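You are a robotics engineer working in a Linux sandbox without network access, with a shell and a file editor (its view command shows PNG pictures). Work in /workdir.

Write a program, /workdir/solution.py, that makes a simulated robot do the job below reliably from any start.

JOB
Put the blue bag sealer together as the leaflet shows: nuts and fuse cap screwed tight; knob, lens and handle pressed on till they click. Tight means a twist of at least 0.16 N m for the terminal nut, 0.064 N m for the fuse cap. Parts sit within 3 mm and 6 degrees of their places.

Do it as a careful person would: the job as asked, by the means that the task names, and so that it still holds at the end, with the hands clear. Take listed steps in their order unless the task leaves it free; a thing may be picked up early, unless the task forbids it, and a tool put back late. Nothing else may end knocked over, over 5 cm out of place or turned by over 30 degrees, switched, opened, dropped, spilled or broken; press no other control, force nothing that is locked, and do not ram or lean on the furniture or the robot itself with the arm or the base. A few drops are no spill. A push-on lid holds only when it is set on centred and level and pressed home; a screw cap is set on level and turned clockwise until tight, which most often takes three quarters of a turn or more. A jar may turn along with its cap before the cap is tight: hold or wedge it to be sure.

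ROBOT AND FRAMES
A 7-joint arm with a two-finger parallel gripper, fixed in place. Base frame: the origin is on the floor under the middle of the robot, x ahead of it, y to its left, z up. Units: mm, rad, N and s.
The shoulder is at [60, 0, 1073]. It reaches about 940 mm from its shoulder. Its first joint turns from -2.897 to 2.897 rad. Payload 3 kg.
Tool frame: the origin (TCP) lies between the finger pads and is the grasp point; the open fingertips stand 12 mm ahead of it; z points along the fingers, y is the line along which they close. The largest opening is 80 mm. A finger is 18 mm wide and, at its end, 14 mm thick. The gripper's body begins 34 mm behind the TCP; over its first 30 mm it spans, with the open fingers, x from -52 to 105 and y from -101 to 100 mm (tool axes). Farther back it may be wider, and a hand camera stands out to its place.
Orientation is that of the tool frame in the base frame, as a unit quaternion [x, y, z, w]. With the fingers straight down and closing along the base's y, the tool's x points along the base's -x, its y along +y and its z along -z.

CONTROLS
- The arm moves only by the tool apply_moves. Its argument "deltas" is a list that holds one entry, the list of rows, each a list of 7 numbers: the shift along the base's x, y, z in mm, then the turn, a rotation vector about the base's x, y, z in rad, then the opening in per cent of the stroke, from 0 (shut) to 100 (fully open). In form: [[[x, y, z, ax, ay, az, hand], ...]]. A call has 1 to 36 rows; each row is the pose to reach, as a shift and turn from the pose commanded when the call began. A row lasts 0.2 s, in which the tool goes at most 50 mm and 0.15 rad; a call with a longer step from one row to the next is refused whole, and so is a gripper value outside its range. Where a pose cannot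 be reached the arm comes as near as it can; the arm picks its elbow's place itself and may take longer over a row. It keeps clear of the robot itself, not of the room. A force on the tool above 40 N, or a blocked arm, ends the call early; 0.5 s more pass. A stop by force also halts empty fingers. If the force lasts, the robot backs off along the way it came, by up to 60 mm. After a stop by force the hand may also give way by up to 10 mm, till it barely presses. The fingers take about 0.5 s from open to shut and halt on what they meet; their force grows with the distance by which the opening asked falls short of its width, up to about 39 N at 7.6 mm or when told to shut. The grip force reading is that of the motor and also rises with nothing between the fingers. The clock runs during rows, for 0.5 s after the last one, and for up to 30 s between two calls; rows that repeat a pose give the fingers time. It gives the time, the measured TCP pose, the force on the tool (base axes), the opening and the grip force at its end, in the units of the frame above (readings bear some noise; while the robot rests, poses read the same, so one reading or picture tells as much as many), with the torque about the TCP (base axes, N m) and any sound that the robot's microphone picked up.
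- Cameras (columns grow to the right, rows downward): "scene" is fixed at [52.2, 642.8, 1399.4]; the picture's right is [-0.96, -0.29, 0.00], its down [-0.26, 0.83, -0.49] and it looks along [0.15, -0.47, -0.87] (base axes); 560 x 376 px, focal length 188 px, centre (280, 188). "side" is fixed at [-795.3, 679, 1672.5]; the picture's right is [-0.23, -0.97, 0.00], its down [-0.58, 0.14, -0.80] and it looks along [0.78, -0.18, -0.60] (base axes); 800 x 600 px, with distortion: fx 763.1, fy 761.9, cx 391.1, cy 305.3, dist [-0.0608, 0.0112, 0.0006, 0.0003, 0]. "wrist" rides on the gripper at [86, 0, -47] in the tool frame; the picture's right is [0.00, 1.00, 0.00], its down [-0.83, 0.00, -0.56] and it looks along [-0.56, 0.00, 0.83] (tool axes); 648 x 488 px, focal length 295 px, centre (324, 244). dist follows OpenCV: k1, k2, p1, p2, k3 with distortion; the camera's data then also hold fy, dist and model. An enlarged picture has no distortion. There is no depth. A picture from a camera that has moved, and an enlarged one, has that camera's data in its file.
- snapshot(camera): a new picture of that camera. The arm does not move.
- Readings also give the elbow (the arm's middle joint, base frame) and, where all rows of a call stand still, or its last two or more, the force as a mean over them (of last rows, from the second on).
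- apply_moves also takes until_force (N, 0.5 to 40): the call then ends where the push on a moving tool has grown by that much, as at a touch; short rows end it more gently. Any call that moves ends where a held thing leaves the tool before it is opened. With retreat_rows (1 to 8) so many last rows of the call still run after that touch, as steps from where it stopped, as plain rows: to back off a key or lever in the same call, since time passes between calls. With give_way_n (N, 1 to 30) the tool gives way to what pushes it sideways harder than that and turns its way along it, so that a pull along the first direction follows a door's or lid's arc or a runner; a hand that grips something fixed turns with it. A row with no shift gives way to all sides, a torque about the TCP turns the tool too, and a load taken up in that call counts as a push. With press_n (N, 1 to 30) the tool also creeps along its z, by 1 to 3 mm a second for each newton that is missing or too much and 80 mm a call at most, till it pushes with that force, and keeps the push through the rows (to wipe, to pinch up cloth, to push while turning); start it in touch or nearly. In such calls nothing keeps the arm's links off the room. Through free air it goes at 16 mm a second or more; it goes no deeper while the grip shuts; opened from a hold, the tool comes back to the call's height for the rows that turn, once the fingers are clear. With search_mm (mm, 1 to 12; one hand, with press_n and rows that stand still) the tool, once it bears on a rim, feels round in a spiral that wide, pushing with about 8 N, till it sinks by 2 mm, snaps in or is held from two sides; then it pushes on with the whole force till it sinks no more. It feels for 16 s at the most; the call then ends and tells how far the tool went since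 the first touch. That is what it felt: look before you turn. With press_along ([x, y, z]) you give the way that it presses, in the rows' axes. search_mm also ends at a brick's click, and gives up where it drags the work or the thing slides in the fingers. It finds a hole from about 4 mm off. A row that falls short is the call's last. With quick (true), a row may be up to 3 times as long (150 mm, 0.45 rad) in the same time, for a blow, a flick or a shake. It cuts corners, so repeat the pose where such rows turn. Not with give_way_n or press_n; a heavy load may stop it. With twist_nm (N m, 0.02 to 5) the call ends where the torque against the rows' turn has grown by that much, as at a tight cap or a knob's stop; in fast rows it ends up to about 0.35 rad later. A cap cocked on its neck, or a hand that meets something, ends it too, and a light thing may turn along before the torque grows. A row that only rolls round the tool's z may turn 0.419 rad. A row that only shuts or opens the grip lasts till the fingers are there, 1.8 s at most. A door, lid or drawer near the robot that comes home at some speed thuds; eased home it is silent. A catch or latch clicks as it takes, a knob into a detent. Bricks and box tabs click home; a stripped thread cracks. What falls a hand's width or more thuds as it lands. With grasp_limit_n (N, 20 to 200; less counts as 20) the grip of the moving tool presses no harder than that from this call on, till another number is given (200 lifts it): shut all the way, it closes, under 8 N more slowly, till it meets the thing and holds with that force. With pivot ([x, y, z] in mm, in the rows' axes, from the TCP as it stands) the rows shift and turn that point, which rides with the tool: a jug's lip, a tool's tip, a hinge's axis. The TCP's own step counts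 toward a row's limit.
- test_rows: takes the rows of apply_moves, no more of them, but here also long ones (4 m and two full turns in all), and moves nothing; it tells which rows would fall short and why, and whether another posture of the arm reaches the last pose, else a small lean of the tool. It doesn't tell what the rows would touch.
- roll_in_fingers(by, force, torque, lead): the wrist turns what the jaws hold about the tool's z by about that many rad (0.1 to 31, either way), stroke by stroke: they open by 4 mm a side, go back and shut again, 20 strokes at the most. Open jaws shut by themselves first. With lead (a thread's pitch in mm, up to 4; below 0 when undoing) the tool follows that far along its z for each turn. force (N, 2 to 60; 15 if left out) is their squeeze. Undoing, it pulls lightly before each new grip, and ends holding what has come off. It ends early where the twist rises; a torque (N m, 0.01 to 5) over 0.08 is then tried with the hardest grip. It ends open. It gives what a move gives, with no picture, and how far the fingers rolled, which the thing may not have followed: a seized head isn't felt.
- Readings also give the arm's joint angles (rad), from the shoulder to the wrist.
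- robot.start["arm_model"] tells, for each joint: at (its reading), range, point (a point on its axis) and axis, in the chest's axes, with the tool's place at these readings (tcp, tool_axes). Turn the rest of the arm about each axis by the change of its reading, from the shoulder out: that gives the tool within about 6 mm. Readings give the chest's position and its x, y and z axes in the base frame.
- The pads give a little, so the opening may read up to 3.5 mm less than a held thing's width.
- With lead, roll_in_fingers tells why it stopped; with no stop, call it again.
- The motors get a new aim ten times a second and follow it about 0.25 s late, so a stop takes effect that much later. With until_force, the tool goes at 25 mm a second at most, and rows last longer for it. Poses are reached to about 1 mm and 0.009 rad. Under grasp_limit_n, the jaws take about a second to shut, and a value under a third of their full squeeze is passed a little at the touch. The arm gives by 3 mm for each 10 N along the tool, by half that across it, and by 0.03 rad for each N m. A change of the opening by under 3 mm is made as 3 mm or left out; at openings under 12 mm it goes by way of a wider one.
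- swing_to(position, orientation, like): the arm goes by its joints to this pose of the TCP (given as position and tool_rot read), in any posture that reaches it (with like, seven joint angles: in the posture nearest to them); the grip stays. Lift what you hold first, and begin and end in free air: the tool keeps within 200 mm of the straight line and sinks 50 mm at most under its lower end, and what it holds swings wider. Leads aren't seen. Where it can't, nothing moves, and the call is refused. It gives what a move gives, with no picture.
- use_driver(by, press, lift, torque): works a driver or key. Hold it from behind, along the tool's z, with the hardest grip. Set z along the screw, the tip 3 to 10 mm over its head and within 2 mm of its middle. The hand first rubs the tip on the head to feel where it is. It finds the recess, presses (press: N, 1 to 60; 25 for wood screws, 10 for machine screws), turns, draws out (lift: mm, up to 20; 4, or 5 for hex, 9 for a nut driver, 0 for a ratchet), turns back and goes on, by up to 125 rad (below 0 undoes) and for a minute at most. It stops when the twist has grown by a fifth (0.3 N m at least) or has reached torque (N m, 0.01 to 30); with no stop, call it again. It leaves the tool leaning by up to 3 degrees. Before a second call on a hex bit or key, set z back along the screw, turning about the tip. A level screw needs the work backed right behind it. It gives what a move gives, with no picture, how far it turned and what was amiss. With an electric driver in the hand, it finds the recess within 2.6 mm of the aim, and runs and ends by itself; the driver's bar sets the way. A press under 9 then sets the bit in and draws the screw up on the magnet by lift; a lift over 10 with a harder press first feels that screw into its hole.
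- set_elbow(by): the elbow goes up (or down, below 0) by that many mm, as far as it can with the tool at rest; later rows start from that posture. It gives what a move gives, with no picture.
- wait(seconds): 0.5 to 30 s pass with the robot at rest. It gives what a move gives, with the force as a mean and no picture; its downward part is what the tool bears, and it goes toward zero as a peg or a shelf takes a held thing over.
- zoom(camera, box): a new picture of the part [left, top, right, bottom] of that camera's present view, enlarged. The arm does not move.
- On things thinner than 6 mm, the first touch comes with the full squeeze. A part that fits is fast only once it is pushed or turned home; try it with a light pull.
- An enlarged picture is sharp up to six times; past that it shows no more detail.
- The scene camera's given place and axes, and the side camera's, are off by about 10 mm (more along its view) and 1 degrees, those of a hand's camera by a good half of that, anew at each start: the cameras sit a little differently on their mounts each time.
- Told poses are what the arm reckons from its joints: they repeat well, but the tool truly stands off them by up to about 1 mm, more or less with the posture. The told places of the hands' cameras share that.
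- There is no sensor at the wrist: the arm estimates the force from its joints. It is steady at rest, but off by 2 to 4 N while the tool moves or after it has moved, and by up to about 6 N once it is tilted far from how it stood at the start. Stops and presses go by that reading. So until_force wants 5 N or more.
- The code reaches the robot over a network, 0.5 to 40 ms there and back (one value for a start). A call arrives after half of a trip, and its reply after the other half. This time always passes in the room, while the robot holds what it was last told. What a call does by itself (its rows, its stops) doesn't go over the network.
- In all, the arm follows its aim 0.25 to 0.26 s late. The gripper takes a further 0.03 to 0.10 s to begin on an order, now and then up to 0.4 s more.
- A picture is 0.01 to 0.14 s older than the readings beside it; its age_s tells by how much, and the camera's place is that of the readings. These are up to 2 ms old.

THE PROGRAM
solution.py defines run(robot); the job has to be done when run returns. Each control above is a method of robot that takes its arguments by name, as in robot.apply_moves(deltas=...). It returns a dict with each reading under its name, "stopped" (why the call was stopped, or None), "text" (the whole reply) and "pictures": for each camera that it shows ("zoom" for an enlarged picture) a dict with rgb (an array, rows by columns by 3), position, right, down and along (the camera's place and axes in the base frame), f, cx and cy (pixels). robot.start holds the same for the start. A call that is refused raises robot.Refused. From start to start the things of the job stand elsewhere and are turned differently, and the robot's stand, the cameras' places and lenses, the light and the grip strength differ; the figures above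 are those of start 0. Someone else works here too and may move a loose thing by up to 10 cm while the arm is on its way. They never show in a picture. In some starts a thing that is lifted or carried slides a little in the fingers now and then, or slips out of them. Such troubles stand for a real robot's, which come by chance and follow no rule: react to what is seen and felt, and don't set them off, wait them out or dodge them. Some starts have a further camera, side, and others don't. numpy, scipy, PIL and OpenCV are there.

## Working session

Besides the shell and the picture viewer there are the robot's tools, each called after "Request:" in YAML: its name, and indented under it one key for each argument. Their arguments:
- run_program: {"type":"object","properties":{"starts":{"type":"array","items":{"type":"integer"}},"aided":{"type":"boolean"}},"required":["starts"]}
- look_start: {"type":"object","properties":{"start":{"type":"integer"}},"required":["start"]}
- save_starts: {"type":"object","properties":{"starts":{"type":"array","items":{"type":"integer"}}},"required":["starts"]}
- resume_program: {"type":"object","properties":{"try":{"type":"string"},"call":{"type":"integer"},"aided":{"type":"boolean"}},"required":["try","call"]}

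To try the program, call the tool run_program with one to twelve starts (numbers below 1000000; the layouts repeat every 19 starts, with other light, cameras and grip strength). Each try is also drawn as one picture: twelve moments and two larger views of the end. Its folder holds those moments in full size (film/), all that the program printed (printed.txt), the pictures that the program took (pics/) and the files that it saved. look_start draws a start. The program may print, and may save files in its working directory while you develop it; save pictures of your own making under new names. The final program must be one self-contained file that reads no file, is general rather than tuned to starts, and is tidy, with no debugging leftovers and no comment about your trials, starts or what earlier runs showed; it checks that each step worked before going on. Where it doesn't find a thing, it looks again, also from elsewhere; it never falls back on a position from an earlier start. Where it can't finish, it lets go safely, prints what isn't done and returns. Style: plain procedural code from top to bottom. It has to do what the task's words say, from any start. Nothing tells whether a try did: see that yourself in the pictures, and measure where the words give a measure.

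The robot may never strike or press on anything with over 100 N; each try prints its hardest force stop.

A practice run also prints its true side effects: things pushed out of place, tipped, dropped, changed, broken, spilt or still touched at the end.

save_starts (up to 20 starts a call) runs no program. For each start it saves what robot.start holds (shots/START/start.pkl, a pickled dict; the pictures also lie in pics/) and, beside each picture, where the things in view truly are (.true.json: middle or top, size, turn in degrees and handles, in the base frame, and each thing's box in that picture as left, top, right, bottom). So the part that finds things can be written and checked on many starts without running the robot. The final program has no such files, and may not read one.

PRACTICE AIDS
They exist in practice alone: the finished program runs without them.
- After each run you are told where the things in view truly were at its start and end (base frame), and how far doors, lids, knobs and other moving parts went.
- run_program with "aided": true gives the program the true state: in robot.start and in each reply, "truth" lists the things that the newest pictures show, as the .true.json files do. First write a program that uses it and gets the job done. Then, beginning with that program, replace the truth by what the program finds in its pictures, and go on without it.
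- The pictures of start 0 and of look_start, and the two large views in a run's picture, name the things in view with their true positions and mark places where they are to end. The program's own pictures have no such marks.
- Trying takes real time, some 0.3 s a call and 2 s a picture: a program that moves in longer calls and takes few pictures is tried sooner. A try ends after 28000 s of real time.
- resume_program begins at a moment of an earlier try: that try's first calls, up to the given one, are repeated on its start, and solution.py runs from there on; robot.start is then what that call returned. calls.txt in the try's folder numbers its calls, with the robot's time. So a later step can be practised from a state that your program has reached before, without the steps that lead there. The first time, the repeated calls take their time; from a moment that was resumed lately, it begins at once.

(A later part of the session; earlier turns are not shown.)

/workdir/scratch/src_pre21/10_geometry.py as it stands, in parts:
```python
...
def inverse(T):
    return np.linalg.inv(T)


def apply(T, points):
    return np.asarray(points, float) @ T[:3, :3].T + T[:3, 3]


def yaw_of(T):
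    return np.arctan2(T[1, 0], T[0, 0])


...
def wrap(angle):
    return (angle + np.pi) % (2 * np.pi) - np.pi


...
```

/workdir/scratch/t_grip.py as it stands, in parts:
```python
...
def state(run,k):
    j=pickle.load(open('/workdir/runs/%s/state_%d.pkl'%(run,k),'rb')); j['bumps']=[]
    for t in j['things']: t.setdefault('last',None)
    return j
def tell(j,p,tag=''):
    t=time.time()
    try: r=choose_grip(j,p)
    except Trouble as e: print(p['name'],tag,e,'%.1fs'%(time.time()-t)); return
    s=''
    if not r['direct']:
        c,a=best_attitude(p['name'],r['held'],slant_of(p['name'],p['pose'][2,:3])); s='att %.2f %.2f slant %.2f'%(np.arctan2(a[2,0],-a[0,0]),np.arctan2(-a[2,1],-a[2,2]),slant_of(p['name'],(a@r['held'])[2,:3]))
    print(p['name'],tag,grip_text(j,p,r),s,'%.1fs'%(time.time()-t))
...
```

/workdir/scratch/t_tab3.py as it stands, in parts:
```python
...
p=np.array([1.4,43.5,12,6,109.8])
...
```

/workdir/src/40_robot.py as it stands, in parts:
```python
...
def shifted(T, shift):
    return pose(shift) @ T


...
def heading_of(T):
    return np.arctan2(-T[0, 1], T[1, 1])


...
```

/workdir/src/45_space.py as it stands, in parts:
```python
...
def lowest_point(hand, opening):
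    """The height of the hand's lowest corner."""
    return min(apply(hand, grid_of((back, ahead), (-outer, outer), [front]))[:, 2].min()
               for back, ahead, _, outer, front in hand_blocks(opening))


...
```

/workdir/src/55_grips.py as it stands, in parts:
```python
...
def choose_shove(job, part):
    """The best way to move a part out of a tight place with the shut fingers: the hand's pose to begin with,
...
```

```bash
cd /workdir && ./build.sh dev/common.py && cat scratch/t_shove.py scratch/t_grip.py scratch/t_h.py scratch/hl.py drops.py rep.py; grep -h "DROP" runs/028_*/dev.txt | head -70; ls runs | tail -30
```

```text
exec(open('/workdir/scratch/t_grip.py').read().split("if __name__")[0])
j=state('024_start55',10); p=j['parts'][10]; C=inverse(j['case'])
t=time.time(); h,s=choose_shove(j,p); print(time.time()-t,apply(C,h[:3,3]),C[:3,:3]@s,wrap(heading_of(h)-yaw_of(j['case'])),h[2,:3],lowest_point(h,0)-j['case'][2,3])
p['pose']=shifted(p['pose'],s); tell(j,p)
import sys,pickle,time,glob
exec(''.join(open(f).read() for f in sorted(glob.glob('/workdir/src/*.py'))))
np.set_printoptions(suppress=True,precision=1,linewidth=200)
def state(run,k):
    j=pickle.load(open('/workdir/runs/%s/state_%d.pkl'%(run,k),'rb')); j['bumps']=[]
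    for t in j['things']: t.setdefault('last',None)
    return j
def tell(j,p,tag=''):
    t=time.time()
    try: r=choose_grip(j,p)
    except Trouble as e: print(p['name'],tag,e,'%.1fs'%(time.time()-t)); return
    s=''
    if not r['direct']:
        c,a=best_attitude(p['name'],r['held'],slant_of(p['name'],p['pose'][2,:3])); s='att %.2f %.2f slant %.2f'%(np.arctan2(a[2,0],-a[0,0]),np.arctan2(-a[2,1],-a[2,2]),slant_of(p['name'],(a@r['held'])[2,:3]))
    print(p['name'],tag,grip_text(j,p,r),s,'%.1fs'%(time.time()-t))
def grip_text(j,p,r):
    h=p['pose']@r['hand']; o=min(80,r['width']+ROOM)
    return '%s %s cost %.0f lean/roll %.2f %.2f pitch %.2f head %.2f swing %.1f gap %.1f low %.1f'%(r['hand'][:3,3],'direct' if r['direct'] else '!! REGRASP',r['cost'],np.arctan2(r['held'][0,2],-r['held'][2,2]),(r['widest']-r['width']-.6)*2/r['width'],np.arcsin(h[2,0]),wrap(heading_of(h)-yaw_of(j['case'])),r['swing'],clearance(h,o,obstacles(j,p),r['width']-4),lowest_point(h,o)-j['case'][2,3])
if __name__=='__main__':
  run=sys.argv[1]
  for k in range(13):
    j=state(run,k); p=j['parts'][k]; tell(j,p)
    if len(sys.argv)>2:
      for rest,_ in RESTS[p['name']][1:]:
        for spot,yaw in (((-200,-150),0.3),((250,-100),1.2)):
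          heights=height_map(apply(inverse(j['case']),obstacles(j,p)),3)
          p['pose']=righted(p['name'],j['case']@resting_poses(p['name'],rest,yaw,np.array([spot],float),heights)[0]); tell(j,p,'  rest %s'%(np.round(rest,1)))
exec(open('/workdir/scratch/hl.py').read())
H=[h for h in hunts(sys.argv[1]) if h['name'] in sys.argv[2].split(',')]
pick=[int(x) for x in sys.argv[3].split(',')] if len(sys.argv)>3 else None
ims=[]
for h in H:
    if pick and h['views'][0] not in pick: continue
    if pick: pick.remove(h['views'][0]); pick.append(-1)
    job,part,views=setup(h); name=h['name']; t0=time.time()
    T,sure=hunt_round(job,part,views,h['spot'],h['radius'])
    print(h['run'][4:],name,h['views'][0],h['radius'],'%.2f (was %.2f)'%(sure,h['old']),'col %.2f'%colour_share(name,T,views),judge(job,name,views,T),'%.0fs'%(time.time()-t0),flush=True)
    if os.environ.get('PIC'): ims+= [draw(v,[(name,T,[])],True,size=330) for v in views]
if ims: mont(ims,out=os.environ['PIC'],cols=3)
# offline access to the hunts of forced-drop runs
import sys,re,glob,time,os
sys.argv=sys.argv
from show import *
np.set_printoptions(suppress=True,linewidth=200,precision=1)
NAME={'insulating bar':'bar','heating element':'element','clamp rail':'rail','strip cover':'cover','ceramic fuse':'fuse','blue pressure arm':'arm','hinge pin':'pin','terminal nut':'nut','fuse cap':'cap','timer knob':'knob','lamp lens':'lens','arm handle':'handle'}
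def hunts(pattern):
    out=[]
    for d in sorted(glob.glob('/workdir/runs/'+pattern)):
        if not os.path.exists(d+'/dev.txt'): continue
        state=None; k=None
        for l in open(d+'/dev.txt'):
            m=re.match(r'== state (\S+) after',l)
            if m:
                state=m[1]
                if state.isdigit(): k=int(state)
            m=re.match(r'\s+hunt \[(.*?)\] \[(.*?)\] (\d+) -> (\S+)',l)
            if m: out.append(dict(run=d.split('/')[-1],state=state,k=k,name=STEPS[k][0],views=[int(x) for x in m[1].split(',')],spot=np.array(m[2].split(),float),radius=int(m[3]),old=float(m[4])))
    return out
_L={}
def setup(h):
    if h['run'] not in _L: _L.clear(); _L[h['run']]=load(h['run'])
    L=_L[h['run']]; job=pickle.load(open('/workdir/runs/%s/state_%s.pkl'%(h['run'],h['state']),'rb'))
    for t in job['things']: t.setdefault('set_downs',0)
    part=job['parts'][h['k']]; part['pose']=None
    return job,part,[full(L,n) for n in h['views']]
def true_near(job,name,views,place):
    c=[t for v in views for t in v['truth'] or [] if NAME.get(t['name'])==name]
    return min(c,key=lambda t:np.linalg.norm(np.array(t['centre'])-place)) if c else None
def judge(job,name,views,T):
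    mid=apply(T,MIDDLES[name]); t=true_near(job,name,views,mid)
    if t is None: return 'no truth'
    tilt=np.degrees(tilt_of(T)) if name!='pin' else np.degrees(np.arccos(T[2,1]))
    return 'err %5.1f tilt %3d/%3d at %s'%(np.linalg.norm(mid-t['centre']),tilt,t['tilt'],apply(inverse(job['case']),t['centre']).round())
import sys,re,glob
# usage: drops.py RUN -> one short story per part that had trouble
for d in sorted(glob.glob('/workdir/runs/%s_start*'%sys.argv[1]),key=lambda d:int(d.split('start')[-1])):
    L=open(d+'/dev.txt').read().split('\n'); print('=====',d.split('/')[-1]); parts=[]
    for l in L:
        if l.startswith('## '): parts.append([l[3:]])
        elif parts: parts[-1].append(l)
    for P in parts:
        if not any('!! DROP' in l or 'left the' in l or 'TROUBLE' in l or 'guard' in l for l in P): continue
        s=[]; want=False
        for l in P:
            l=re.sub(r'\s+',' ',l).strip()
            if '!! DROP' in l: s.append('DROP@'+re.search(r'\[(.*)\]',l)[1].strip())
            elif 'left the' in l: s.append('SLIP')
            elif l.startswith('found'): s.append('found'+re.sub(r'(\d)\.\d*',r'\1',l[5:])); want=True
            elif l.startswith('TRUE') and want: s.append('(T'+re.sub(r'(\d)\.\d*',r'\1',l[l.index('[')-1:])+')')
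            elif l.startswith('grip '): s.append('g+' if 'True' in l[:10] else 'g-'); want=False
            elif 'SET_DOWN' in l: s.append('down%s'%re.search(r'slant (\S+)',l)[1])
            elif 'SHOVE' in l: s.append('shove'+('+' if 'True' in l else '-'))
            elif 'look#' in l and 'False' in l: s.append('gone')
            elif l.startswith('set_on'): s.append('on+' if 'True' in l else 'on-')
            elif l.startswith('INSPECT'): s.append('I+' if 'True' in l else 'I-'); want=False
            elif 'TROUBLE' in l or 'guard' in l: s.append('**'+l[-22:])
            elif l.startswith('choice'): want=False
        print(' ',P[0][:14],'|',' '.join(s)[:int(sys.argv[2]) if len(sys.argv)>2 else 420])
import sys,re,glob
# usage: rep.py RUN  -> only the unusual lines of each start
for d in sorted(glob.glob('/workdir/runs/%s_start*'%sys.argv[1]),key=lambda d:int(d.split('start')[-1])):
    try: L=open(d+'/dev.txt').read().split('\n')
    except: print(d,'no log'); continue
    print('=====',d.split('/')[-1]); head=None; out=[]; show=0
    for l in L:
        if l.startswith('## '): head=l[3:]; continue
        odd=re.search(r'!!|False|left the|passed its limit|out of reach|TROUBLE|END|Error|blocked|thud|crack|TURN|NUDGE',l) and 'case#' not in l and 'grip False' not in l or (show and ('TRUE' in l or 'found' in l))
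        m=re.match(r'\s+held#\d+ True \S+ \S+ \[([^\]]*)\] \[([^\]]*)\]',l)
        if m and (max(abs(float(x)) for x in m[1].split())>2.2 or max(abs(float(x)) for x in m[2].split())>40): odd=True
        if 'grip False' in l: odd=True
        if 'LOOK_FOR ' in l or 'INSPECT' in l and 'False' in l: show=1
        elif 'TRUE' not in l and 'found' not in l and 'spotted' not in l and 'case#' not in l and 'search' not in l: show=0
        if odd:
            l=re.sub(r'\s+',' ',l).replace('; the commanded pose is now the measured one','').replace("{'until_force': 8.0}",'uf')
            out.append((head,l[:125]))
    last=None; n=0; cap=int(sys.argv[2]) if len(sys.argv)>2 else 7
    for h,l in out:
        if h!=last: n=0; print(' ##',h); last=h
        n+=1
        if n<=cap or 'END' in l or 'TROUBLE' in l: print('  ',l)
  !! DROP insulating bar at [-158.   -50.3  112.1] call 32
  !! DROP heating element at [-39.5  -5.  128.4] call 83
  !! DROP strip cover at [ 42.1  10.8 102. ] call 252
  !! DROP timer knob at [151.1 -42.5  94.5] call 448
  !! DROP lamp lens at [134.6 -40.8  95.1] call 551
  !! DROP pressure arm at [ 32.8 -64.6 152.7] call 604
  !! DROP hinge pin at [ 72.5 -65.  136.5] call 672
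  !! DROP insulating bar at [-237.1 -132.    57.6] call 32
  !! DROP heating element at [-45.  -26.6 128.8] call 86
  !! DROP strip cover at [-195.5  -47.9   94.8] call 270
  !! DROP fuse at [-30.4 -42.7 112. ] call 1453
  !! DROP fuse cap at [102.7 -50.3 102.4] call 1504
  !! DROP lamp lens at [ 339.  -102.8   42.6] call 1652
  !! DROP hinge pin at [ -9.  -70.9 131.3] call 1772
  !! DROP insulating bar at [-217.7 -110.4   72.2] call 32
  !! DROP heating element at [ 47.6   5.4 118.4] call 86
  !! DROP strip cover at [-191.1  -39.4  112.8] call 259
  !! DROP fuse at [ 299.9 -140.5   58.2] call 658
  !! DROP fuse cap at [178.5 -71.9  79.9] call 712
  !! DROP pressure arm at [ -22.6 -158.3  132.3] call 800
  !! DROP heating element at [-72.  -23.5 129. ] call 59
  !! DROP terminal nut by the hinge at [203.9  -5.8  82.6] call 108
  !! DROP terminal nut at the free end at [199.8 -57.2  80.9] call 228
  !! DROP heating element at [-23.2 -15.2 128.2] call 55
  !! DROP fuse at [259.3 -50.5  62. ] call 172
  !! DROP fuse cap at [139.5  39.7 103.1] call 219
  !! DROP timer knob at [255.9 -39.1  41.8] call 432
  !! DROP lamp lens at [254.9 -41.4  44.3] call 494
  !! DROP pressure arm at [ 21.2 -92.3 101.1] call 564
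  !! DROP insulating bar at [-271.9 -129.    62.2] call 32
  !! DROP terminal nut at the free end at [148.3   2.5 104.7] call 173
  !! DROP strip cover at [-73.6 -17.6 130.7] call 275
  !! DROP fuse cap at [206.5 -53.1  84.4] call 833
  !! DROP lamp lens at [ 309.8 -132.6   37.9] call 960
  !! DROP hinge pin at [ 94.5 -56.8 134.9] call 1035
024_start41
024_start44
024_start51
024_start55
024_start56
024_start58
024_start68
025_start0
025_start31
025_start54
025_start55
025_start60
025_start61
025_start62
025_start63
025_start64
025_start65
026_start65
027_start100
027_start101
027_start102
027_start103
027_start104
027_start105
028_start106
028_start107
028_start108
028_start109
028_start110
028_start111
```

```bash
cd /workdir && sed -i "s/for t in j\['things'\]: t.setdefault('last',None)/for t in j['things']: t.setdefault('last',None); t.setdefault('set_downs',0)/" scratch/t_grip.py && sed -i "s/    except Trouble as e: print(p\['name'\],tag,e,'%.1fs'%(time.time()-t)); return/    except Trouble as e: r=None\n    if r is None: print(p['name'],tag,'NONE'); return/" scratch/t_grip.py && cat > scratch/t_shove.py <<'E'
exec(open('/workdir/scratch/t_grip.py').read().split("if __name__")[0])
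for run,k in (('024_start55',10),('025_start55',10)):
    j=state(run,k); p=j['parts'][k]; C=inverse(j['case']); tell(j,p)
    t=time.time(); h,sl,s=choose_shove(j,p); print(time.time()-t,apply(C,p['pose'][:3,3]),apply(C,h[:3,3]),sl,C[:3,:3]@s,wrap(heading_of(h)-yaw_of(j['case'])),h[2,:3],lowest_point(h,0)-j['case'][2,3])
    p['pose']=shifted(p['pose'],s); tell(j,p)
E
./py scratch/t_shove.py; grep -h SHOVE runs/025_start55/dev.txt; ./py scratch/t_grip.py 025_start60
```

```text
lens  [-0.  -0.6 15. ] direct cost 80 lean/roll -0.08 0.00 pitch -0.08 head 1.57 swing 0.0 gap -5.5 low 2.3  6.6s
0.27443480491638184 [415.   33.3  -0.5] [423.   54.8  14.4] 4 [  0. -45.   0.] 1.5707963267948966 [-0.3  0.  -1. ] 0.8996929796425093
lens  [ 3. -0. 15.] direct cost 6 lean/roll -0.00 0.00 pitch -0.00 head -3.14 swing 0.0 gap 2.0 low 3.0  0.5s
lens  [-0.  -0.6 15. ] direct cost 80 lean/roll -0.08 0.00 pitch -0.08 head 1.57 swing 0.0 gap -5.4 low 2.1  6.6s
0.2770271301269531 [414.8  30.2  -0.6] [422.8  51.7  14.4] 4 [ -0. -45.   0.] 1.5707963267948966 [-0.3  0.  -1. ] 0.7306513699465995
lens  [ 3. -0. 15.] direct cost 5 lean/roll -0.00 0.00 pitch -0.00 head 3.14 swing 0.0 gap 2.3 low 2.8  0.4s
  !! SHOVE True [414.7  30.2  -0.4] [414.8 -13.8  -0.3]
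bar  [30. -0. 16.] direct cost 5 lean/roll -0.00 0.00 pitch -0.00 head -3.11 swing 0.0 gap 2.8 low 15.9  0.1s
element  [30.   0.   8.3] direct cost 2 lean/roll -0.00 -0.00 pitch -0.00 head -3.11 swing 0.0 gap 4.8 low 7.9  0.1s
nut  [ 0.   0.  15.5] direct cost 0 lean/roll -0.00 0.00 pitch 0.00 head 2.09 swing 0.0 gap 3.8 low 6.5  0.2s
nut  [ 0.   0.  15.5] direct cost 0 lean/roll -0.00 0.00 pitch 0.00 head 2.09 swing 0.0 gap 5.0 low 7.7  0.2s
cover  [30.  0. 10.] direct cost 2 lean/roll -0.00 0.00 pitch -0.00 head -3.11 swing 0.0 gap 4.5 low 9.7  0.1s
rail  [30.  0. 16.] direct cost 3 lean/roll -0.00 -0.00 pitch -0.00 head -3.11 swing 0.0 gap 2.5 low 15.7  0.1s
rail  [30.  0. 16.] direct cost 2 lean/roll -0.00 -0.00 pitch -0.00 head -3.11 swing 0.0 gap 7.3 low 15.3  0.1s
fuse  [ 0.  0. 32.] direct cost 0 lean/roll -0.00 -0.00 pitch 0.00 head 2.10 swing 0.0 gap 7.5 low 24.0  1.4s
cap  [ 0.  0. 22.] direct cost 2 lean/roll -0.00 0.00 pitch -0.00 head -3.14 swing 0.0 gap 3.9 low 14.2  0.2s
knob  [ 0.  0. 15.] direct cost 0 lean/roll -0.00 0.00 pitch 0.00 head 2.09 swing 0.0 gap 4.4 low 7.2  0.2s
lens  [-3.  0. 15.] direct cost 4 lean/roll -0.00 0.00 pitch -0.00 head 3.14 swing 0.0 gap 2.9 low 3.4  0.4s
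arm  [30. -0. 33.] !! REGRASP cost 41 lean/roll -0.00 0.12 pitch -0.00 head 3.04 swing 0.0 gap 3.1 low 16.3 att -0.00 -0.00 slant 0.00 0.2s
pin  [-0.  -3.6  3. ] direct cost 3 lean/roll -0.08 0.00 pitch -0.08 head 1.55 swing 0.0 gap 4.2 low 7.4  0.0s
```

```bash
cd /workdir && time PIC=/tmp/a.png ./py scratch/t_h.py '028_*' pin 677,683,1777,1783
```

```text
start106 pin 677 70 0.61 (was 0.47) col 0.85 err   0.8 tilt  97/ 85 at [ 35. -88.   6.] 7s
start106 pin 683 13 0.55 (was 0.43) col 0.71 err   1.3 tilt  94/ 85 at [ 35. -88.   6.] 5s
start107 pin 1777 70 0.38 (was 0.37) col 0.76 err  13.5 tilt  85/ 85 at [   3. -122.    6.] 7s
start107 pin 1783 13 0.31 (was 0.32) col 0.87 err   3.5 tilt  95/ 85 at [   3. -122.    6.] 5s
real	0m26.024s
user	0m26.424s
sys	0m1.184s
```

View /tmp/a.png

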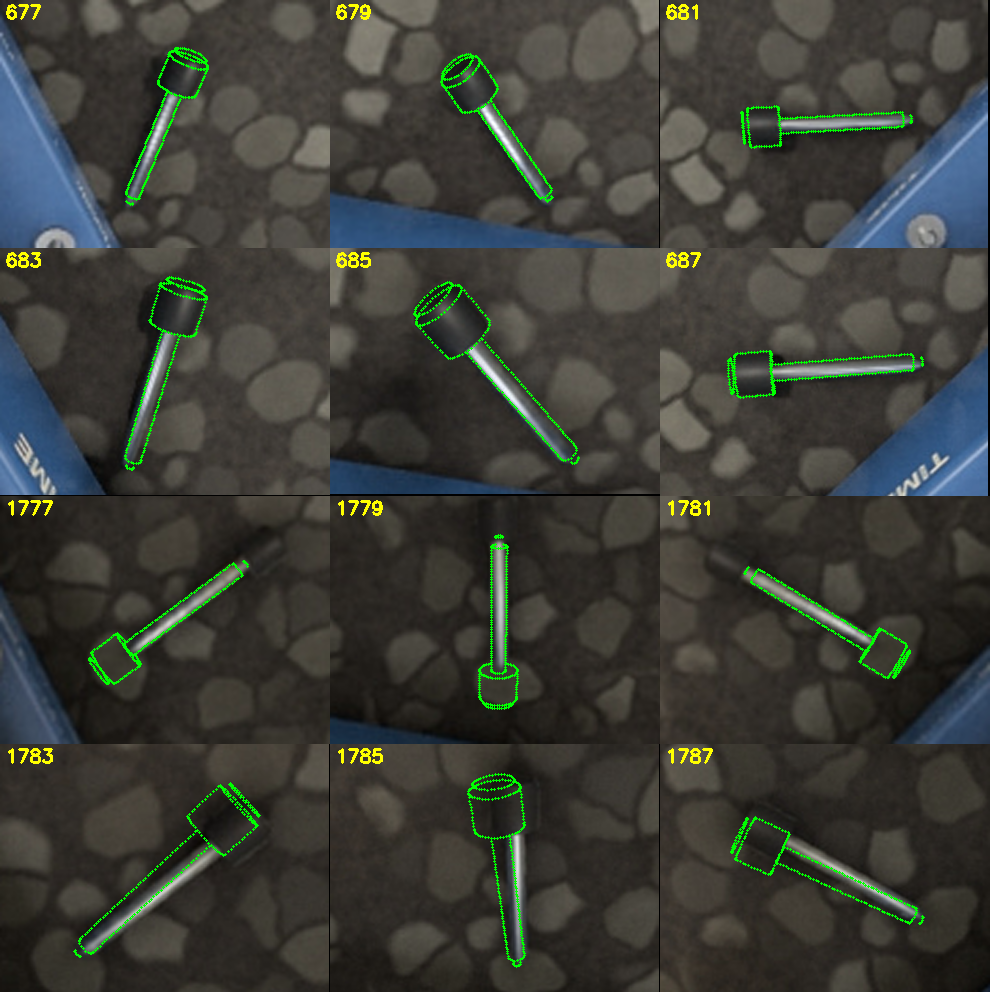

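Request:
run_program:
  starts: [112,113,114,115,116,117,118,119]
  aided: true

```text
start 112: the program ran to its end; ended at 1467 s after 566 calls; force stops 0; side effects: none; picture: runs/029_start112/film.png
truly, at the start (base frame, mm): blue sealer case middle [529.0, 316.0, 757.0], turned -46.0 degrees; insulating bar middle [142.0, 471.0, 718.0], turned -50.0 degrees; heating element middle [174.0, 498.0, 715.0], turned -50.0 degrees; clamp rail middle [241.0, 555.0, 718.0], turned -50.0 degrees; clamp rail middle [272.0, 580.0, 718.0], turned -50.0 degrees; strip cover middle [207.0, 526.0, 719.0], turned -50.0 degrees; ceramic fuse middle [682.0, -39.0, 722.0], turned -45.0 degrees; blue pressure arm middle [405.0, 238.0, 724.0], turned -38.0 degrees; hinge pin middle [771.0, 49.0, 720.0], turned -45.0 degrees; terminal nut middle [590.0, 46.0, 712.0], turned -45.0 degrees; terminal nut middle [657.0, -57.0, 712.0], turned -68.0 degrees; fuse cap middle [608.0, 99.0, 719.0], turned 63.0 degrees; timer knob middle [677.0, 48.0, 714.0], turned -45.0 degrees; lamp lens middle [839.0, 42.0, 709.0], turned 127.0 degrees; arm handle middle [718.0, 107.0, 716.0], turned -94.0 degrees; icing crumb middle [557.0, 570.0, 943.0], turned -45.0 degrees
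truly, at the end (base frame, mm): blue sealer case middle [529.0, 317.0, 757.0], turned -46.0 degrees; insulating bar middle [562.0, 301.0, 766.0], turned -46.0 degrees; heating element middle [561.0, 301.0, 771.0], turned -46.0 degrees; clamp rail middle [546.0, 286.0, 766.0], turned -45.0 degrees; clamp rail middle [577.0, 315.0, 766.0], turned -46.0 degrees; strip cover middle [562.0, 299.0, 768.0], turned -45.0 degrees; blue pressure arm middle [537.0, 326.0, 795.0], turned -45.0 degrees; hinge pin middle [438.0, 422.0, 797.0], turned -46.0 degrees; terminal nut middle [639.0, 222.0, 778.0], turned -106.0 degrees; terminal nut middle [485.0, 379.0, 778.0], turned -95.0 degrees; fuse cap middle [461.0, 335.0, 784.0], turned -27.0 degrees; timer knob middle [527.0, 267.0, 773.0], turned -74.0 degrees; lamp lens middle [583.0, 210.0, 771.0], turned 98.0 degrees; arm handle middle [615.0, 248.0, 817.0], turned -46.0 degrees; bag sealer leaflet middle [806.0, 283.0, 841.0], turned -45.0 degrees; knob tray middle [689.0, 53.0, 712.0], turned -45.0 degrees
The sealer is put together.

start 113: the program ran to its end; ended at 1357 s after 590 calls; force stops 0; side effects: none; picture: runs/029_start113/film.png
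truly, at the start (base frame, mm): blue sealer case middle [528.0, -160.0, 757.0], turned -89.0 degrees; insulating bar middle [383.0, 239.0, 718.0], turned -95.0 degrees; heating element middle [425.0, 235.0, 715.0], turned -95.0 degrees; clamp rail middle [512.0, 228.0, 718.0], turned -95.0 degrees; clamp rail middle [552.0, 225.0, 718.0], turned -95.0 degrees; strip cover middle [469.0, 232.0, 719.0], turned -95.0 degrees; ceramic fuse middle [393.0, -558.0, 722.0], turned -87.0 degrees; blue pressure arm middle [416.0, -112.0, 724.0], turned -96.0 degrees; hinge pin middle [517.0, -553.0, 720.0], turned -87.0 degrees; terminal nut middle [370.0, -488.0, 712.0], turned 54.0 degrees; terminal nut middle [450.0, -559.0, 712.0], turned 28.0 degrees; fuse cap middle [371.0, -427.0, 719.0], turned 164.0 degrees; timer knob middle [455.0, -501.0, 714.0], turned 130.0 degrees; lamp lens middle [360.0, -565.0, 713.0], turned -148.0 degrees; arm handle middle [520.0, -450.0, 716.0], turned -87.0 degrees; knob tray middle [460.0, -495.0, 712.0], turned -87.0 degrees
truly, at the end (base frame, mm): blue sealer case middle [535.0, -156.0, 757.0], turned -93.0 degrees; insulating bar middle [545.0, -192.0, 766.0], turned -93.0 degrees; heating element middle [545.0, -192.0, 771.0], turned -93.0 degrees; clamp rail middle [523.0, -191.0, 766.0], turned -93.0 degrees; clamp rail middle [567.0, -193.0, 766.0], turned -93.0 degrees; strip cover middle [545.0, -194.0, 768.0], turned -93.0 degrees; ceramic fuse middle [503.0, -95.0, 778.0], turned -110.0 degrees; blue pressure arm middle [547.0, -157.0, 795.0], turned -93.0 degrees; hinge pin middle [551.0, -19.0, 797.0], turned -93.0 degrees; terminal nut middle [552.0, -82.0, 778.0], turned 6.0 degrees; terminal nut middle [539.0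, -302.0, 778.0], turned -34.0 degrees; fuse cap middle [503.0, -94.0, 784.0], turned 130.0 degrees; timer knob middle [497.0, -189.0, 773.0], turned 98.0 degrees; lamp lens middle [493.0, -269.0, 771.0], turned -150.0 degrees; arm handle middle [541.0, -267.0, 817.0], turned -93.0 degrees; bag sealer leaflet middle [720.0, -370.0, 841.0], turned -90.0 degrees
The sealer is put together.

start 114: the program ran to its end; ended at 1480 s after 575 calls; force stops 2, the hardest at 42 N; side effects: knob tray tipped; knob tray on the floor; sealer knob on the floor; sealer lens on the floor; sealer pin on the floor; sealer grip on the floor; picture: runs/029_start114/film.png
truly, at the start (base frame, mm): blue sealer case middle [415.0, 491.0, 757.0], turned -47.0 degrees; insulating bar middle [45.0, 660.0, 718.0], turned -46.0 degrees; heating element middle [76.0, 689.0, 715.0], turned -46.0 degrees; clamp rail middle [139.0, 750.0, 718.0], turned -46.0 degrees; clamp rail middle [168.0, 778.0, 718.0], turned -46.0 degrees; strip cover middle [107.0, 720.0, 719.0], turned -46.0 degrees; ceramic fuse middle [584.0, 142.0, 722.0], turned -45.0 degrees; blue pressure arm middle [281.0, 419.0, 724.0], turned -58.0 degrees; hinge pin middle [672.0, 230.0, 720.0], turned -45.0 degrees; terminal nut middle [575.0, 210.0, 712.0], turned 85.0 degrees; terminal nut middle [544.0, 160.0, 712.0], turned -108.0 degrees; fuse cap middle [672.0, 279.0, 719.0], turned -53.0 degrees; timer knob middle [489.0, 176.0, 715.0], turned -154.0 degrees; lamp lens middle [502.0, 239.0, 713.0], turned 150.0 degrees; arm handle middle [605.0, 308.0, 716.0], turned -45.0 degrees; broken biscuit middle [471.0, 743.0, 944.0], turned -45.0 degrees
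truly, at the end (base frame, mm): blue sealer case middle [414.0, 502.0, 757.0], turned -44.0 degrees; insulating bar middle [447.0, 486.0, 766.0], turned -44.0 degrees; heating element middle [447.0, 486.0, 771.0], turned -44.0 degrees; clamp rail middle [432.0, 470.0, 766.0], turned -44.0 degrees; clamp rail middle [462.0, 501.0, 766.0], turned -44.0 degrees; strip cover middle [447.0, 487.0, 768.0], turned -44.0 degrees; blue pressure arm middle [261.0, 475.0, 724.0], turned -54.0 degrees; hinge pin middle [320.0, 11.0, 6.0], turned -14.0 degrees; terminal nut middle [368.0, 563.0, 778.0], turned 21.0 degrees; terminal nut middle [527.0, 410.0, 778.0], turned -171.0 degrees; fuse cap middle [346.0, 518.0, 784.0], turned -95.0 degrees; timer knob middle [298.0, -201.0, 10.0], turned -129.0 degrees; lamp lens middle [188.0, -63.0, 7.0], turned -168.0 degrees; arm handle middle [366.0, -8.0, 10.0], turned -149.0 degrees; bag sealer leaflet middle [718.0, 464.0, 841.0], turned -41.0 degrees; broken biscuit middle [494.0, 734.0, 944.0], turned -36.0 degrees
Stopped: the timer knob is not in sight.
Not fitted: timer knob, lamp lens, pressure arm, hinge pin, handle.

start 115: the program ran to its end; ended at 1185 s after 475 calls; force stops 0; side effects: none; picture: runs/029_start115/film.png
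truly, at the start (base frame, mm): blue sealer case middle [519.0, 445.0, 757.0], turned -45.0 degrees; insulating bar middle [171.0, 577.0, 718.0], turned -49.0 degrees; heating element middle [203.0, 604.0, 715.0], turned -49.0 degrees; clamp rail middle [269.0, 662.0, 718.0], turned -49.0 degrees; clamp rail middle [299.0, 688.0, 718.0], turned -49.0 degrees; strip cover middle [236.0, 633.0, 719.0], turned -49.0 degrees; blue pressure arm middle [429.0, 342.0, 724.0], turned -48.0 degrees; hinge pin middle [765.0, 183.0, 720.0], turned -42.0 degrees; terminal nut middle [712.0, 103.0, 712.0], turned 72.0 degrees; terminal nut middle [652.0, 107.0, 712.0], turned 161.0 degrees; fuse cap middle [633.0, 230.0, 719.0], turned 14.0 degrees; timer knob middle [671.0, 178.0, 714.0], turned -42.0 degrees; lamp lens middle [821.0, 164.0, 709.0], turned 154.0 degrees; arm handle middle [694.0, 258.0, 716.0], turned -42.0 degrees; strip tray middle [234.0, 632.0, 708.0], turned -49.0 degrees
truly, at the end (base frame, mm): blue sealer case middle [518.0, 443.0, 757.0], turned -45.0 degrees; insulating bar middle [551.0, 427.0, 766.0], turned -45.0 degrees; heating element middle [551.0, 427.0, 771.0], turned -45.0 degrees; clamp rail middle [567.0, 442.0, 766.0], turned -45.0 degrees; clamp rail middle [536.0, 411.0, 766.0], turned -45.0 degrees; strip cover middle [550.0, 427.0, 768.0], turned -45.0 degrees; blue pressure arm middle [527.0, 452.0, 795.0], turned -45.0 degrees; hinge pin middle [427.0, 547.0, 797.0], turned -45.0 degrees; terminal nut middle [629.0, 349.0, 778.0], turned 102.0 degrees; terminal nut middle [473.0, 505.0, 778.0], turned 56.0 degrees; fuse cap middle [450.0, 460.0, 784.0], turned -31.0 degrees; timer knob middle [517.0, 393.0, 773.0], turned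 -71.0 degrees; lamp lens middle [574.0, 336.0, 771.0], turned 65.0 degrees; arm handle middle [605.0, 374.0, 817.0], turned -45.0 degrees; bag sealer leaflet middle [810.0, 426.0, 841.0], turned -43.0 degrees; knob tray middle [683.0, 183.0, 712.0], turned -42.0 degrees
The sealer is put together.

start 116: the program ran to its end; ended at 1178 s after 505 calls; force stops 0; side effects: none; picture: runs/029_start116/film.png
truly, at the start (base frame, mm): blue sealer case middle [486.0, 357.0, 757.0], turned -44.0 degrees; insulating bar middle [127.0, 502.0, 718.0], turned -48.0 degrees; heating element middle [158.0, 530.0, 715.0], turned -48.0 degrees; clamp rail middle [224.0, 588.0, 718.0], turned -48.0 degrees; clamp rail middle [254.0, 614.0, 718.0], turned -48.0 degrees; strip cover middle [191.0, 559.0, 719.0], turned -48.0 degrees; ceramic fuse middle [665.0, -17.0, 722.0], turned -45.0 degrees; blue pressure arm middle [407.0, 261.0, 724.0], turned -54.0 degrees; hinge pin middle [753.0, 71.0, 720.0], turned -45.0 degrees; terminal nut middle [714.0, 105.0, 712.0], turned 157.0 degrees; terminal nut middle [639.0, 11.0, 712.0], turned -9.0 degrees; fuse cap middle [686.0, -39.0, 719.0], turned 148.0 degrees; timer knob middle [676.0, 62.0, 714.0], turned 13.0 degrees; lamp lens middle [628.0, 91.0, 713.0], turned 53.0 degrees; arm handle middle [673.0, 176.0, 716.0], turned -132.0 degrees
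truly, at the end (base frame, mm): blue sealer case middle [485.0, 358.0, 757.0], turned -45.0 degrees; insulating bar middle [519.0, 341.0, 766.0], turned -45.0 degrees; heating element middle [518.0, 342.0, 771.0], turned -45.0 degrees; clamp rail middle [504.0, 326.0, 766.0], turned -45.0 degrees; clamp rail middle [534.0, 356.0, 766.0], turned -45.0 degrees; strip cover middle [519.0, 341.0, 768.0], turned -45.0 degrees; ceramic fuse middle [418.0, 375.0, 778.0], turned -106.0 degrees; blue pressure arm middle [494.0, 367.0, 795.0], turned -45.0 degrees; hinge pin middle [395.0, 462.0, 797.0], turned -45.0 degrees; terminal nut middle [441.0, 420.0, 778.0], turned 98.0 degrees; terminal nut middle [596.0, 263.0, 778.0], turned -84.0 degrees; fuse cap middle [418.0, 375.0, 784.0], turned 57.0 degrees; timer knob middle [485.0, 308.0, 773.0], turned -25.0 degrees; lamp lens middle [541.0, 251.0, 771.0], turned 22.0 degrees; arm handle middle [572.0, 289.0, 817.0], turned -46.0 degrees; bag sealer leaflet middle [779.0, 324.0, 841.0], turned -43.0 degrees
The sealer is put together.

start 117: the program ran to its end; ended at 1145 s after 471 calls; force stops 0; side effects: none; picture: runs/029_start117/film.png
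truly, at the start (base frame, mm): blue sealer case middle [489.0, 492.0, 757.0], turned -46.0 degrees; insulating bar middle [129.0, 640.0, 718.0], turned -44.0 degrees; heating element middle [158.0, 670.0, 715.0], turned -44.0 degrees; clamp rail middle [220.0, 733.0, 718.0], turned -44.0 degrees; clamp rail middle [247.0, 762.0, 718.0], turned -44.0 degrees; strip cover middle [189.0, 701.0, 719.0], turned -44.0 degrees; ceramic fuse middle [650.0, 142.0, 722.0], turned -46.0 degrees; blue pressure arm middle [360.0, 430.0, 724.0], turned -52.0 degrees; hinge pin middle [741.0, 228.0, 720.0], turned -46.0 degrees; terminal nut middle [560.0, 229.0, 712.0], turned -46.0 degrees; terminal nut middle [690.0, 183.0, 712.0], turned -23.0 degrees; fuse cap middle [602.0, 299.0, 719.0], turned 146.0 degrees; timer knob middle [641.0, 212.0, 714.0], turned 114.0 degrees; lamp lens middle [503.0, 242.0, 709.0], turned -147.0 degrees; arm handle middle [675.0, 307.0, 716.0], turned -46.0 degrees; serving spoon middle [590.0, 734.0, 982.0], turned 86.0 degrees
truly, at the end (base frame, mm): blue sealer case middle [486.0, 490.0, 757.0], turned -47.0 degrees; insulating bar middle [518.0, 473.0, 766.0], turned -46.0 degrees; heating element middle [518.0, 473.0, 771.0], turned -47.0 degrees; clamp rail middle [503.0, 457.0, 766.0], turned -47.0 degrees; clamp rail middle [534.0, 488.0, 766.0], turned -47.0 degrees; strip cover middle [517.0, 473.0, 768.0], turned -46.0 degrees; ceramic fuse middle [418.0, 509.0, 778.0], turned -77.0 degrees; blue pressure arm middle [495.0, 499.0, 795.0], turned -46.0 degrees; hinge pin middle [398.0, 596.0, 797.0], turned -46.0 degrees; terminal nut middle [443.0, 553.0, 778.0], turned -106.0 degrees; terminal nut middle [594.0, 393.0,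 778.0], turned -86.0 degrees; fuse cap middle [418.0, 509.0, 784.0], turned 55.0 degrees; timer knob middle [484.0, 440.0, 773.0], turned 81.0 degrees; lamp lens middle [539.0, 381.0, 771.0], turned 121.0 degrees; arm handle middle [571.0, 419.0, 817.0], turned -46.0 degrees; bag sealer leaflet middle [777.0, 456.0, 841.0], turned -46.0 degrees
The sealer is put together.

start 118: the program ran to its end; ended at 1239 s after 512 calls; force stops 0; side effects: none; picture: runs/029_start118/film.png
truly, at the start (base frame, mm): blue sealer case middle [511.0, 451.0, 757.0], turned -39.0 degrees; insulating bar middle [169.0, 574.0, 718.0], turned -44.0 degrees; heating element middle [198.0, 604.0, 715.0], turned -44.0 degrees; clamp rail middle [259.0, 667.0, 718.0], turned -44.0 degrees; clamp rail middle [287.0, 696.0, 718.0], turned -44.0 degrees; strip cover middle [228.0, 636.0, 719.0], turned -44.0 degrees; ceramic fuse middle [683.0, 102.0, 722.0], turned -41.0 degrees; blue pressure arm middle [429.0, 349.0, 724.0], turned -45.0 degrees; hinge pin middle [764.0, 196.0, 720.0], turned -41.0 degrees; terminal nut middle [585.0, 180.0, 712.0], turned -41.0 degrees; terminal nut middle [630.0, 141.0, 712.0], turned -41.0 degrees; fuse cap middle [626.0, 228.0, 719.0], turned -41.0 degrees; timer knob middle [665.0, 175.0, 714.0], turned -68.0 degrees; lamp lens middle [728.0, 114.0, 713.0], turned -26.0 degrees; arm handle middle [692.0, 269.0, 716.0], turned -41.0 degrees
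truly, at the end (base frame, mm): blue sealer case middle [512.0, 450.0, 757.0], turned -40.0 degrees; insulating bar middle [548.0, 437.0, 766.0], turned -40.0 degrees; heating element middle [547.0, 437.0, 771.0], turned -40.0 degrees; clamp rail middle [534.0, 420.0, 766.0], turned -40.0 degrees; clamp rail middle [561.0, 453.0, 766.0], turned -40.0 degrees; strip cover middle [548.0, 435.0, 768.0], turned -40.0 degrees; blue pressure arm middle [521.0, 460.0, 795.0], turned -39.0 degrees; hinge pin middle [412.0, 545.0, 797.0], turned -39.0 degrees; terminal nut middle [632.0, 367.0, 778.0], turned -100.0 degrees; terminal nut middle [462.0, 507.0, 778.0], turned -99.0 degrees; fuse cap middle [443.0, 460.0, 784.0], turned -71.0 degrees; timer knob middle [516.0, 400.0, 773.0], turned -99.0 degrees; lamp lens middle [578.0, 349.0, 771.0], turned -116.0 degrees; arm handle middle [606.0, 390.0, 817.0], turned -40.0 degrees; bag sealer leaflet middle [821.0, 427.0, 841.0], turned -46.0 degrees; icing crumb middle [595.0, 687.0, 942.0], turned -45.0 degrees
The sealer is put together.

start 119: the program ran to its end; ended at 1188 s after 461 calls; force stops 0; side effects: none; picture: runs/029_start119/film.png
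truly, at the start (base frame, mm): blue sealer case middle [506.0, 383.0, 757.0], turned -47.0 degrees; insulating bar middle [181.0, 513.0, 718.0], turned -45.0 degrees; heating element middle [211.0, 543.0, 715.0], turned -45.0 degrees; clamp rail middle [273.0, 605.0, 718.0], turned -45.0 degrees; clamp rail middle [301.0, 634.0, 718.0], turned -45.0 degrees; strip cover middle [242.0, 574.0, 719.0], turned -45.0 degrees; ceramic fuse middle [665.0, 30.0, 722.0], turned -50.0 degrees; blue pressure arm middle [397.0, 290.0, 724.0], turned -39.0 degrees; hinge pin middle [760.0, 110.0, 720.0], turned -50.0 degrees; terminal nut middle [593.0, 115.0, 712.0], turned -107.0 degrees; terminal nut middle [672.0, 131.0, 712.0], turned 161.0 degrees; fuse cap middle [687.0, 67.0, 719.0], turned 91.0 degrees; timer knob middle [748.0, 152.0, 714.0], turned -56.0 degrees; lamp lens middle [668.0, -10.0, 713.0], turned 88.0 degrees; arm handle middle [699.0, 193.0, 716.0], turned -50.0 degrees; knob tray middle [679.0, 121.0, 712.0], turned -50.0 degrees
truly, at the end (base frame, mm): blue sealer case middle [505.0, 382.0, 757.0], turned -47.0 degrees; insulating bar middle [537.0, 365.0, 766.0], turned -47.0 degrees; heating element middle [537.0, 365.0, 771.0], turned -47.0 degrees; clamp rail middle [522.0, 350.0, 766.0], turned -48.0 degrees; clamp rail middle [553.0, 379.0, 766.0], turned -47.0 degrees; strip cover middle [536.0, 365.0, 768.0], turned -48.0 degrees; blue pressure arm middle [513.0, 390.0, 795.0], turned -47.0 degrees; hinge pin middle [417.0, 490.0, 797.0], turned -47.0 degrees; terminal nut middle [613.0, 284.0, 778.0], turned -167.0 degrees; terminal nut middle [463.0, 445.0, 778.0], turned 102.0 degrees; fuse cap middle [438.0, 401.0, 784.0], turned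 60.0 degrees; timer knob middle [503.0, 332.0, 773.0], turned -116.0 degrees; lamp lens middle [557.0, 273.0, 771.0], turned 56.0 degrees; arm handle middle [589.0, 310.0, 817.0], turned -47.0 degrees; bag sealer leaflet middle [806.0, 353.0, 841.0], turned -45.0 degrees; knob tray middle [679.0, 121.0, 712.0], turned -50.0 degrees
The sealer is put together.
```

```bash
cd /workdir; awk '/## timer knob/,0' runs/029_start114/dev.txt | cut -c1-220 | head -40; grep spotted runs/029_start114/dev.txt | head -1; ./py rep.py 029 5 | grep -v '^   #' | cut -c1-130 | head -60
```

```text
## timer knob
   choice [ 0.  0. 15.] direct cost 1 lean/roll -0.00 0.00 pitch -0.00 head 2.88 swing 0.0 gap 4.7 low 7.6 0.3s
   look#362 True 0.78 0.78 0.78 [ 0.  -0.5  0. ] [0 0 0] at [ 284.2 -156.     4.5] [-1  2  3]
   choice [ 0.  0. 15.] direct cost 1 lean/roll -0.00 0.00 pitch -0.00 head 2.88 swing 0.0 gap 4.2 low 7.6 0.3s
   look#364 True 0.77 0.77 0.77 [ 0.2 -0.2  0.4] [0 0 0] at [ 284.3 -156.2    4.9] [-1  2  3]
  grip True w 24.2 force 31.0 at [ 284.2 -155.7   19.5 heading 2.88 wrist 0.88
   tray#368 0.53
   tray#370 0.37
   held#370 True 0.50 0.54 [-0.5 -0.1 -0.3] [8 4 0] w 24.3
  #371 apply {} [ 256.5 -156.4   36.3] F [-0.5, 0.7, -3.9] w 24.3 | stopped in row 6: the force on the tool passed its limit at 41 N (the readings are from after the stop); the commanded pose is now the measured one
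   transport False [ 256.5 -156.4   36.3] 1.3s
   transport True [ 284.9 -156.7   37.5] 1.5s
  !! SET_DOWN at [ 283.3 -156.1   25.9] hand z [-0.01, -0.02, -1.0] slant 0.01 low 11.0
   choice [ 0.  0. 15.] direct cost 1 lean/roll -0.00 0.00 pitch -0.00 head 2.75 swing 0.0 gap 2.9 low 8.0 0.2s
   look#378 True 0.79 0.79 0.80 [-5.6  1.1 -0. ] [0 0 0] at [ 289.1 -159.3    4.9] [   2    2 2752]
   choice [ 0.  0. 15.] direct cost 2 lean/roll -0.00 0.00 pitch -0.00 head -3.01 swing 0.0 gap 3.8 low 8.0 0.2s
   look#380 True 0.68 0.68 0.68 [-0.5  0.3  0.2] [0 0 0] at [ 289.4 -159.8    5.1] [   2    2 2752]
  grip True w 24.0 force 30.8 at [ 289.7 -160.3   20.6 heading -3.01 wrist 1.29
   tray#384 0.17
   held#386 True 0.39 0.47 [0.3 0.  0.2] [  6 -34   0] w 24.0
  #387 apply {} [119.5 -76.5  85.3] F [-0.4, -0.8, -0.5] w 0.0 | heard: thud stopped in row 23: the held thing left the tool; the commanded pose is now the measured one
   transport False [119.5 -76.5  85.3] 5.5s
  !! LOOK_FOR timer knob
   case#394 True 0.46 0.79 [-6.5  9.4  0. ] [ 0  0 60]
   hunt [392, 394, 396] [119.5 -76.5   0. ] 70 -> 0.63 [ 134.6 -137.     5.3] [0 0 0] slant 0.00 4.8s
   hunt [398, 400, 402] [ 134.6 -137.    13.8] 14 -> 0.70 [ 134.9 -137.2    5. ] [0 0 0] slant 0.00 3.1s
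  found [ 134.9 -137.2    5. ] [0 0 0]
   TRUE timer knob [ 135.9 -136.8   13.7] yaw 156 tilt 1 [ 5. 22.]
   choice [ 0.  0. 15.] direct cost 0 lean/roll -0.00 0.00 pitch -0.00 head 1.83 swing 0.0 gap 4.8 low 8.0 0.2s
   look#404 True 0.70 0.70 0.70 [ 0.3  0.2 -0. ] [0 0 0] at [ 135.2 -137.     5. ] [0 0 0]
   choice [ 0.  0. 15.] direct cost 0 lean/roll -0.00 0.00 pitch -0.00 head 1.83 swing 0.0 gap 5.1 low 8.0 0.2s
   look#406 True 0.72 0.72 0.77 [-0.2 -0.3  0.7] [0 0 0] at [ 134.9 -137.3    5.7] [0 0 0]
  grip True w 24.2 force 30.8 at [ 135.  -136.3   21.3 heading 1.83 wrist -0.44
   held#411 True 0.31 0.60 [ 0.5  0.1 -0.3] [  3 -64   0] w 24.2
  #412 apply {} [  95.6 -112.4   34.5] F [-4.0, -1.9, -0.4] w 23.5 | stopped in row 8: the force on the tool passed its limit at 42 N (the readings are from after the stop); the commanded pose is now the measured one
   transport False [  95.6 -112.4   34.5] 2.6s
   transport True [ 281.4 -180.    39.9] 4.8s
  #414 apply {'until_force': 8.0} [ 280.9 -180.3   33.2] F [-1.8, -1.1, -0.7] w 23.7 | stopped in row 5: touch
  #415 apply {'until_force': 8.0} [ 280.8 -180.3   31. ] F [-0.8, 0.8, 1.2] w 23.7 | stopped in row 4: touch
  !! SET_DOWN at [ 280.8 -180.3   31. ] hand z [0.05, -0.01, -1.0] slant 0.01 low 15.1
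  spotted [('tray', (308, -45, 0, 0.04)), ('rack', (-377, -73, 0, 0.02)), ('stand', (371, -112, 4, 0.03)), ('bar', (-375, -157, 12, 0.02)), ('element', (-376, -115, 12, 0.02)), ('nut', (315, -72, 3, 0.0)), ('nut', (330, -130, 3, 0.0)), ('cover', (-377, -71, 12, 0.02)), ('rail', (-379, 13, 12, 0.02)), ('rail', (-378, -27, 12, 0.02)), ('fuse', (371, -112, 4, 0.03)), ('cap', (330, 46, 4, -0.0)), ('knob', (282, -160, 5, -0.0)), ('lens', (244, -107, 4, 0.0)), ('arm', (-37, -148, 0, -0.18)), ('pin', (368, -15, 17, 0.03)), ('handle', (263, 15, 5, 0.05))]
===== 029_start112
 ## lamp lens
    !! SHOVE True [414.2 28.9 -0.1] [412.6 25.1 -0.1]
    grip False w 0.0 force 27.0 at [421.4 34.2 55.4 heading 1.57 wrist -0.06
    choice [ 0. -0. 19.] !! REGRASP cost 51 lean/roll -0.00 0.22 pitch -0.00 head 3.14 swing 0.0 gap 1.0 low 0.6 7.2s
    !! SET_DOWN at [ 140.1 -157.3 21.4] hand z [-0.0, -0.01, -1.0] slant 0.01 low 1.5
 ## pressure arm
    look#438 False 0.21 0.22 0.22 [-0. 0. -0.] [0 0 0] at [ -30.3 -144. -0.5] [ 1 -1 138]
    grip False w 79.7 force 0.0 at [ -0.9 -139.7 164.6 heading -3.00 wrist 1.17
    !! LOOK_FOR pressure arm
    choice [20. 0. 31.] !! REGRASP cost 42 lean/roll -0.00 0.22 pitch 0.00 head -3.02 swing 0.0 gap 5.4 low 11.2 0.3s
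    choice [20. 0. 31.] !! REGRASP cost 42 lean/roll -0.00 0.22 pitch -0.00 head -3.02 swing 0.0 gap 5.3 low 11.2 0.3s
===== 029_start113
 ## insulating bar
    #31 apply {} [ 64.5 12.3 105.5] F [-0.6, -0.1, 0.0] w 0.0 | stopped in row 12: the held thing left the tool
    transport False [ 64.5 12.3 105.5] 6.0s
    INSPECT bar False 0.68 0.68 0.60 0.73 0.67 0.67 0.61 0.82 [-7.3 -5.8 12.8] [ -4 119 22]
    TRUE insulating bar [22.6 7.8 75.8] yaw 0 tilt 5 [60. 90.]
 ## back clamp rail
    held#248 True 0.86 0.87 [ 0.9 0.2 -2.3] [ 0 -68 -4] w 12.0
 ## fuse
    held#295 True 0.37 0.50 [6. 0.4 7.7] [ -2 -179 0] w 5.3
    held#298 True 0.57 0.70 [-6.8 -0.5 0.6] [ 0 239 1] w 5.3
 ## pressure arm
    choice [30. 0. 31.] !! REGRASP cost 42 lean/roll -0.00 0.22 pitch -0.00 head 3.02 swing 0.0 gap 4.3 low 10.9 0.4s
    choice [30. 0. 31.] !! REGRASP cost 42 lean/roll -0.00 0.22 pitch -0.00 head 3.02 swing 0.0 gap 3.9 low 10.9 0.3s
    held#421 True 0.50 0.54 [-1.5 -0.2 -2.6] [-1 21 9] w 35.9
    #422 apply {} [ 31.4 -154.6 59.3] F [-0.5, 0.3, 1.9] w 0.0 | stopped in row 8: the held thing left the tool
    transport False [ 31.4 -154.6 59.3] 1.4s
 ## hinge pin
    held#491 False 0.20 0.42 [0. 0. 0.] [0 0 0] w 14.6
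    held#493 True 0.34 0.54 [ 0.1 -1. 1.7] [270 0 -2] w 14.6
    held#516 False 0.22 0.36 [0. 0. 0.] [0 0 0] w 14.6
    held#521 False 0.22 0.36 [0. 0. 0.] [0 0 0] w 14.6
    held#523 False 0.24 0.36 [0. 0. 0.] [0 0 0] w 14.6
===== 029_start114
 ## terminal nut at the free end
    #140 apply {} [ 294.5 -103.3 38.6] F [-0.7, 2.0, 0.2] w 0.0 | stopped in row 6: the held thing left the tool
    transport False [ 294.5 -103.3 38.6] 1.1s
    !! LOOK_FOR terminal nut at the free end
 ## timer knob
    #371 apply {} [ 256.5 -156.4 36.3] F [-0.5, 0.7, -3.9] w 24.3 | stopped in row 6: the force on the tool passed its limit at 
    transport False [ 256.5 -156.4 36.3] 1.3s
    !! SET_DOWN at [ 283.3 -156.1 25.9] hand z [-0.01, -0.02, -1.0] slant 0.01 low 11.0
    #387 apply {} [119.5 -76.5 85.3] F [-0.4, -0.8, -0.5] w 0.0 | heard: thud stopped in row 23: the held thing left the tool
    transport False [119.5 -76.5 85.3] 5.5s
===== 029_start115
 ## pressure arm
    choice [20. -0. 33.] !! REGRASP cost 41 lean/roll -0.00 0.12 pitch -0.00 head 3.07 swing 0.0 gap 3.0 low 16.5 0.3s
    choice [20. -0. 33.] !! REGRASP cost 41 lean/roll -0.00 0.12 pitch -0.00 head 3.07 swing 0.0 gap 3.0 low 16.5 0.3s
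    !! SET_DOWN at [ 16.6 -157.2 34.4] hand z [-0.0, 0.0, -1.0] slant 0.01 low 0.4
===== 029_start116
 ## front clamp rail
    held#263 True 0.52 0.87 [ 0.8 0. -4.1] [ 0 -102 -3] w 12.0
 ## pressure arm
    choice [20. 0. 31.] !! REGRASP cost 41 lean/roll -0.00 0.22 pitch 0.00 head 2.98 swing 0.0 gap 8.5 low 11.4 0.5s
    choice [20. 0. 31.] !! REGRASP cost 41 lean/roll -0.00 0.22 pitch 0.00 head 2.98 swing 0.0 gap 8.5 low 11.4 0.4s
    !! SET_DOWN at [ 19.6 -155.9 33.9] hand z [-0.0, 0.0, -1.0] slant 0.01 low 0.3
 ## hinge pin
    held#448 True 0.62 0.62 [-0.2 0.6 -0.5] [-51 0 6] w 14.4
```

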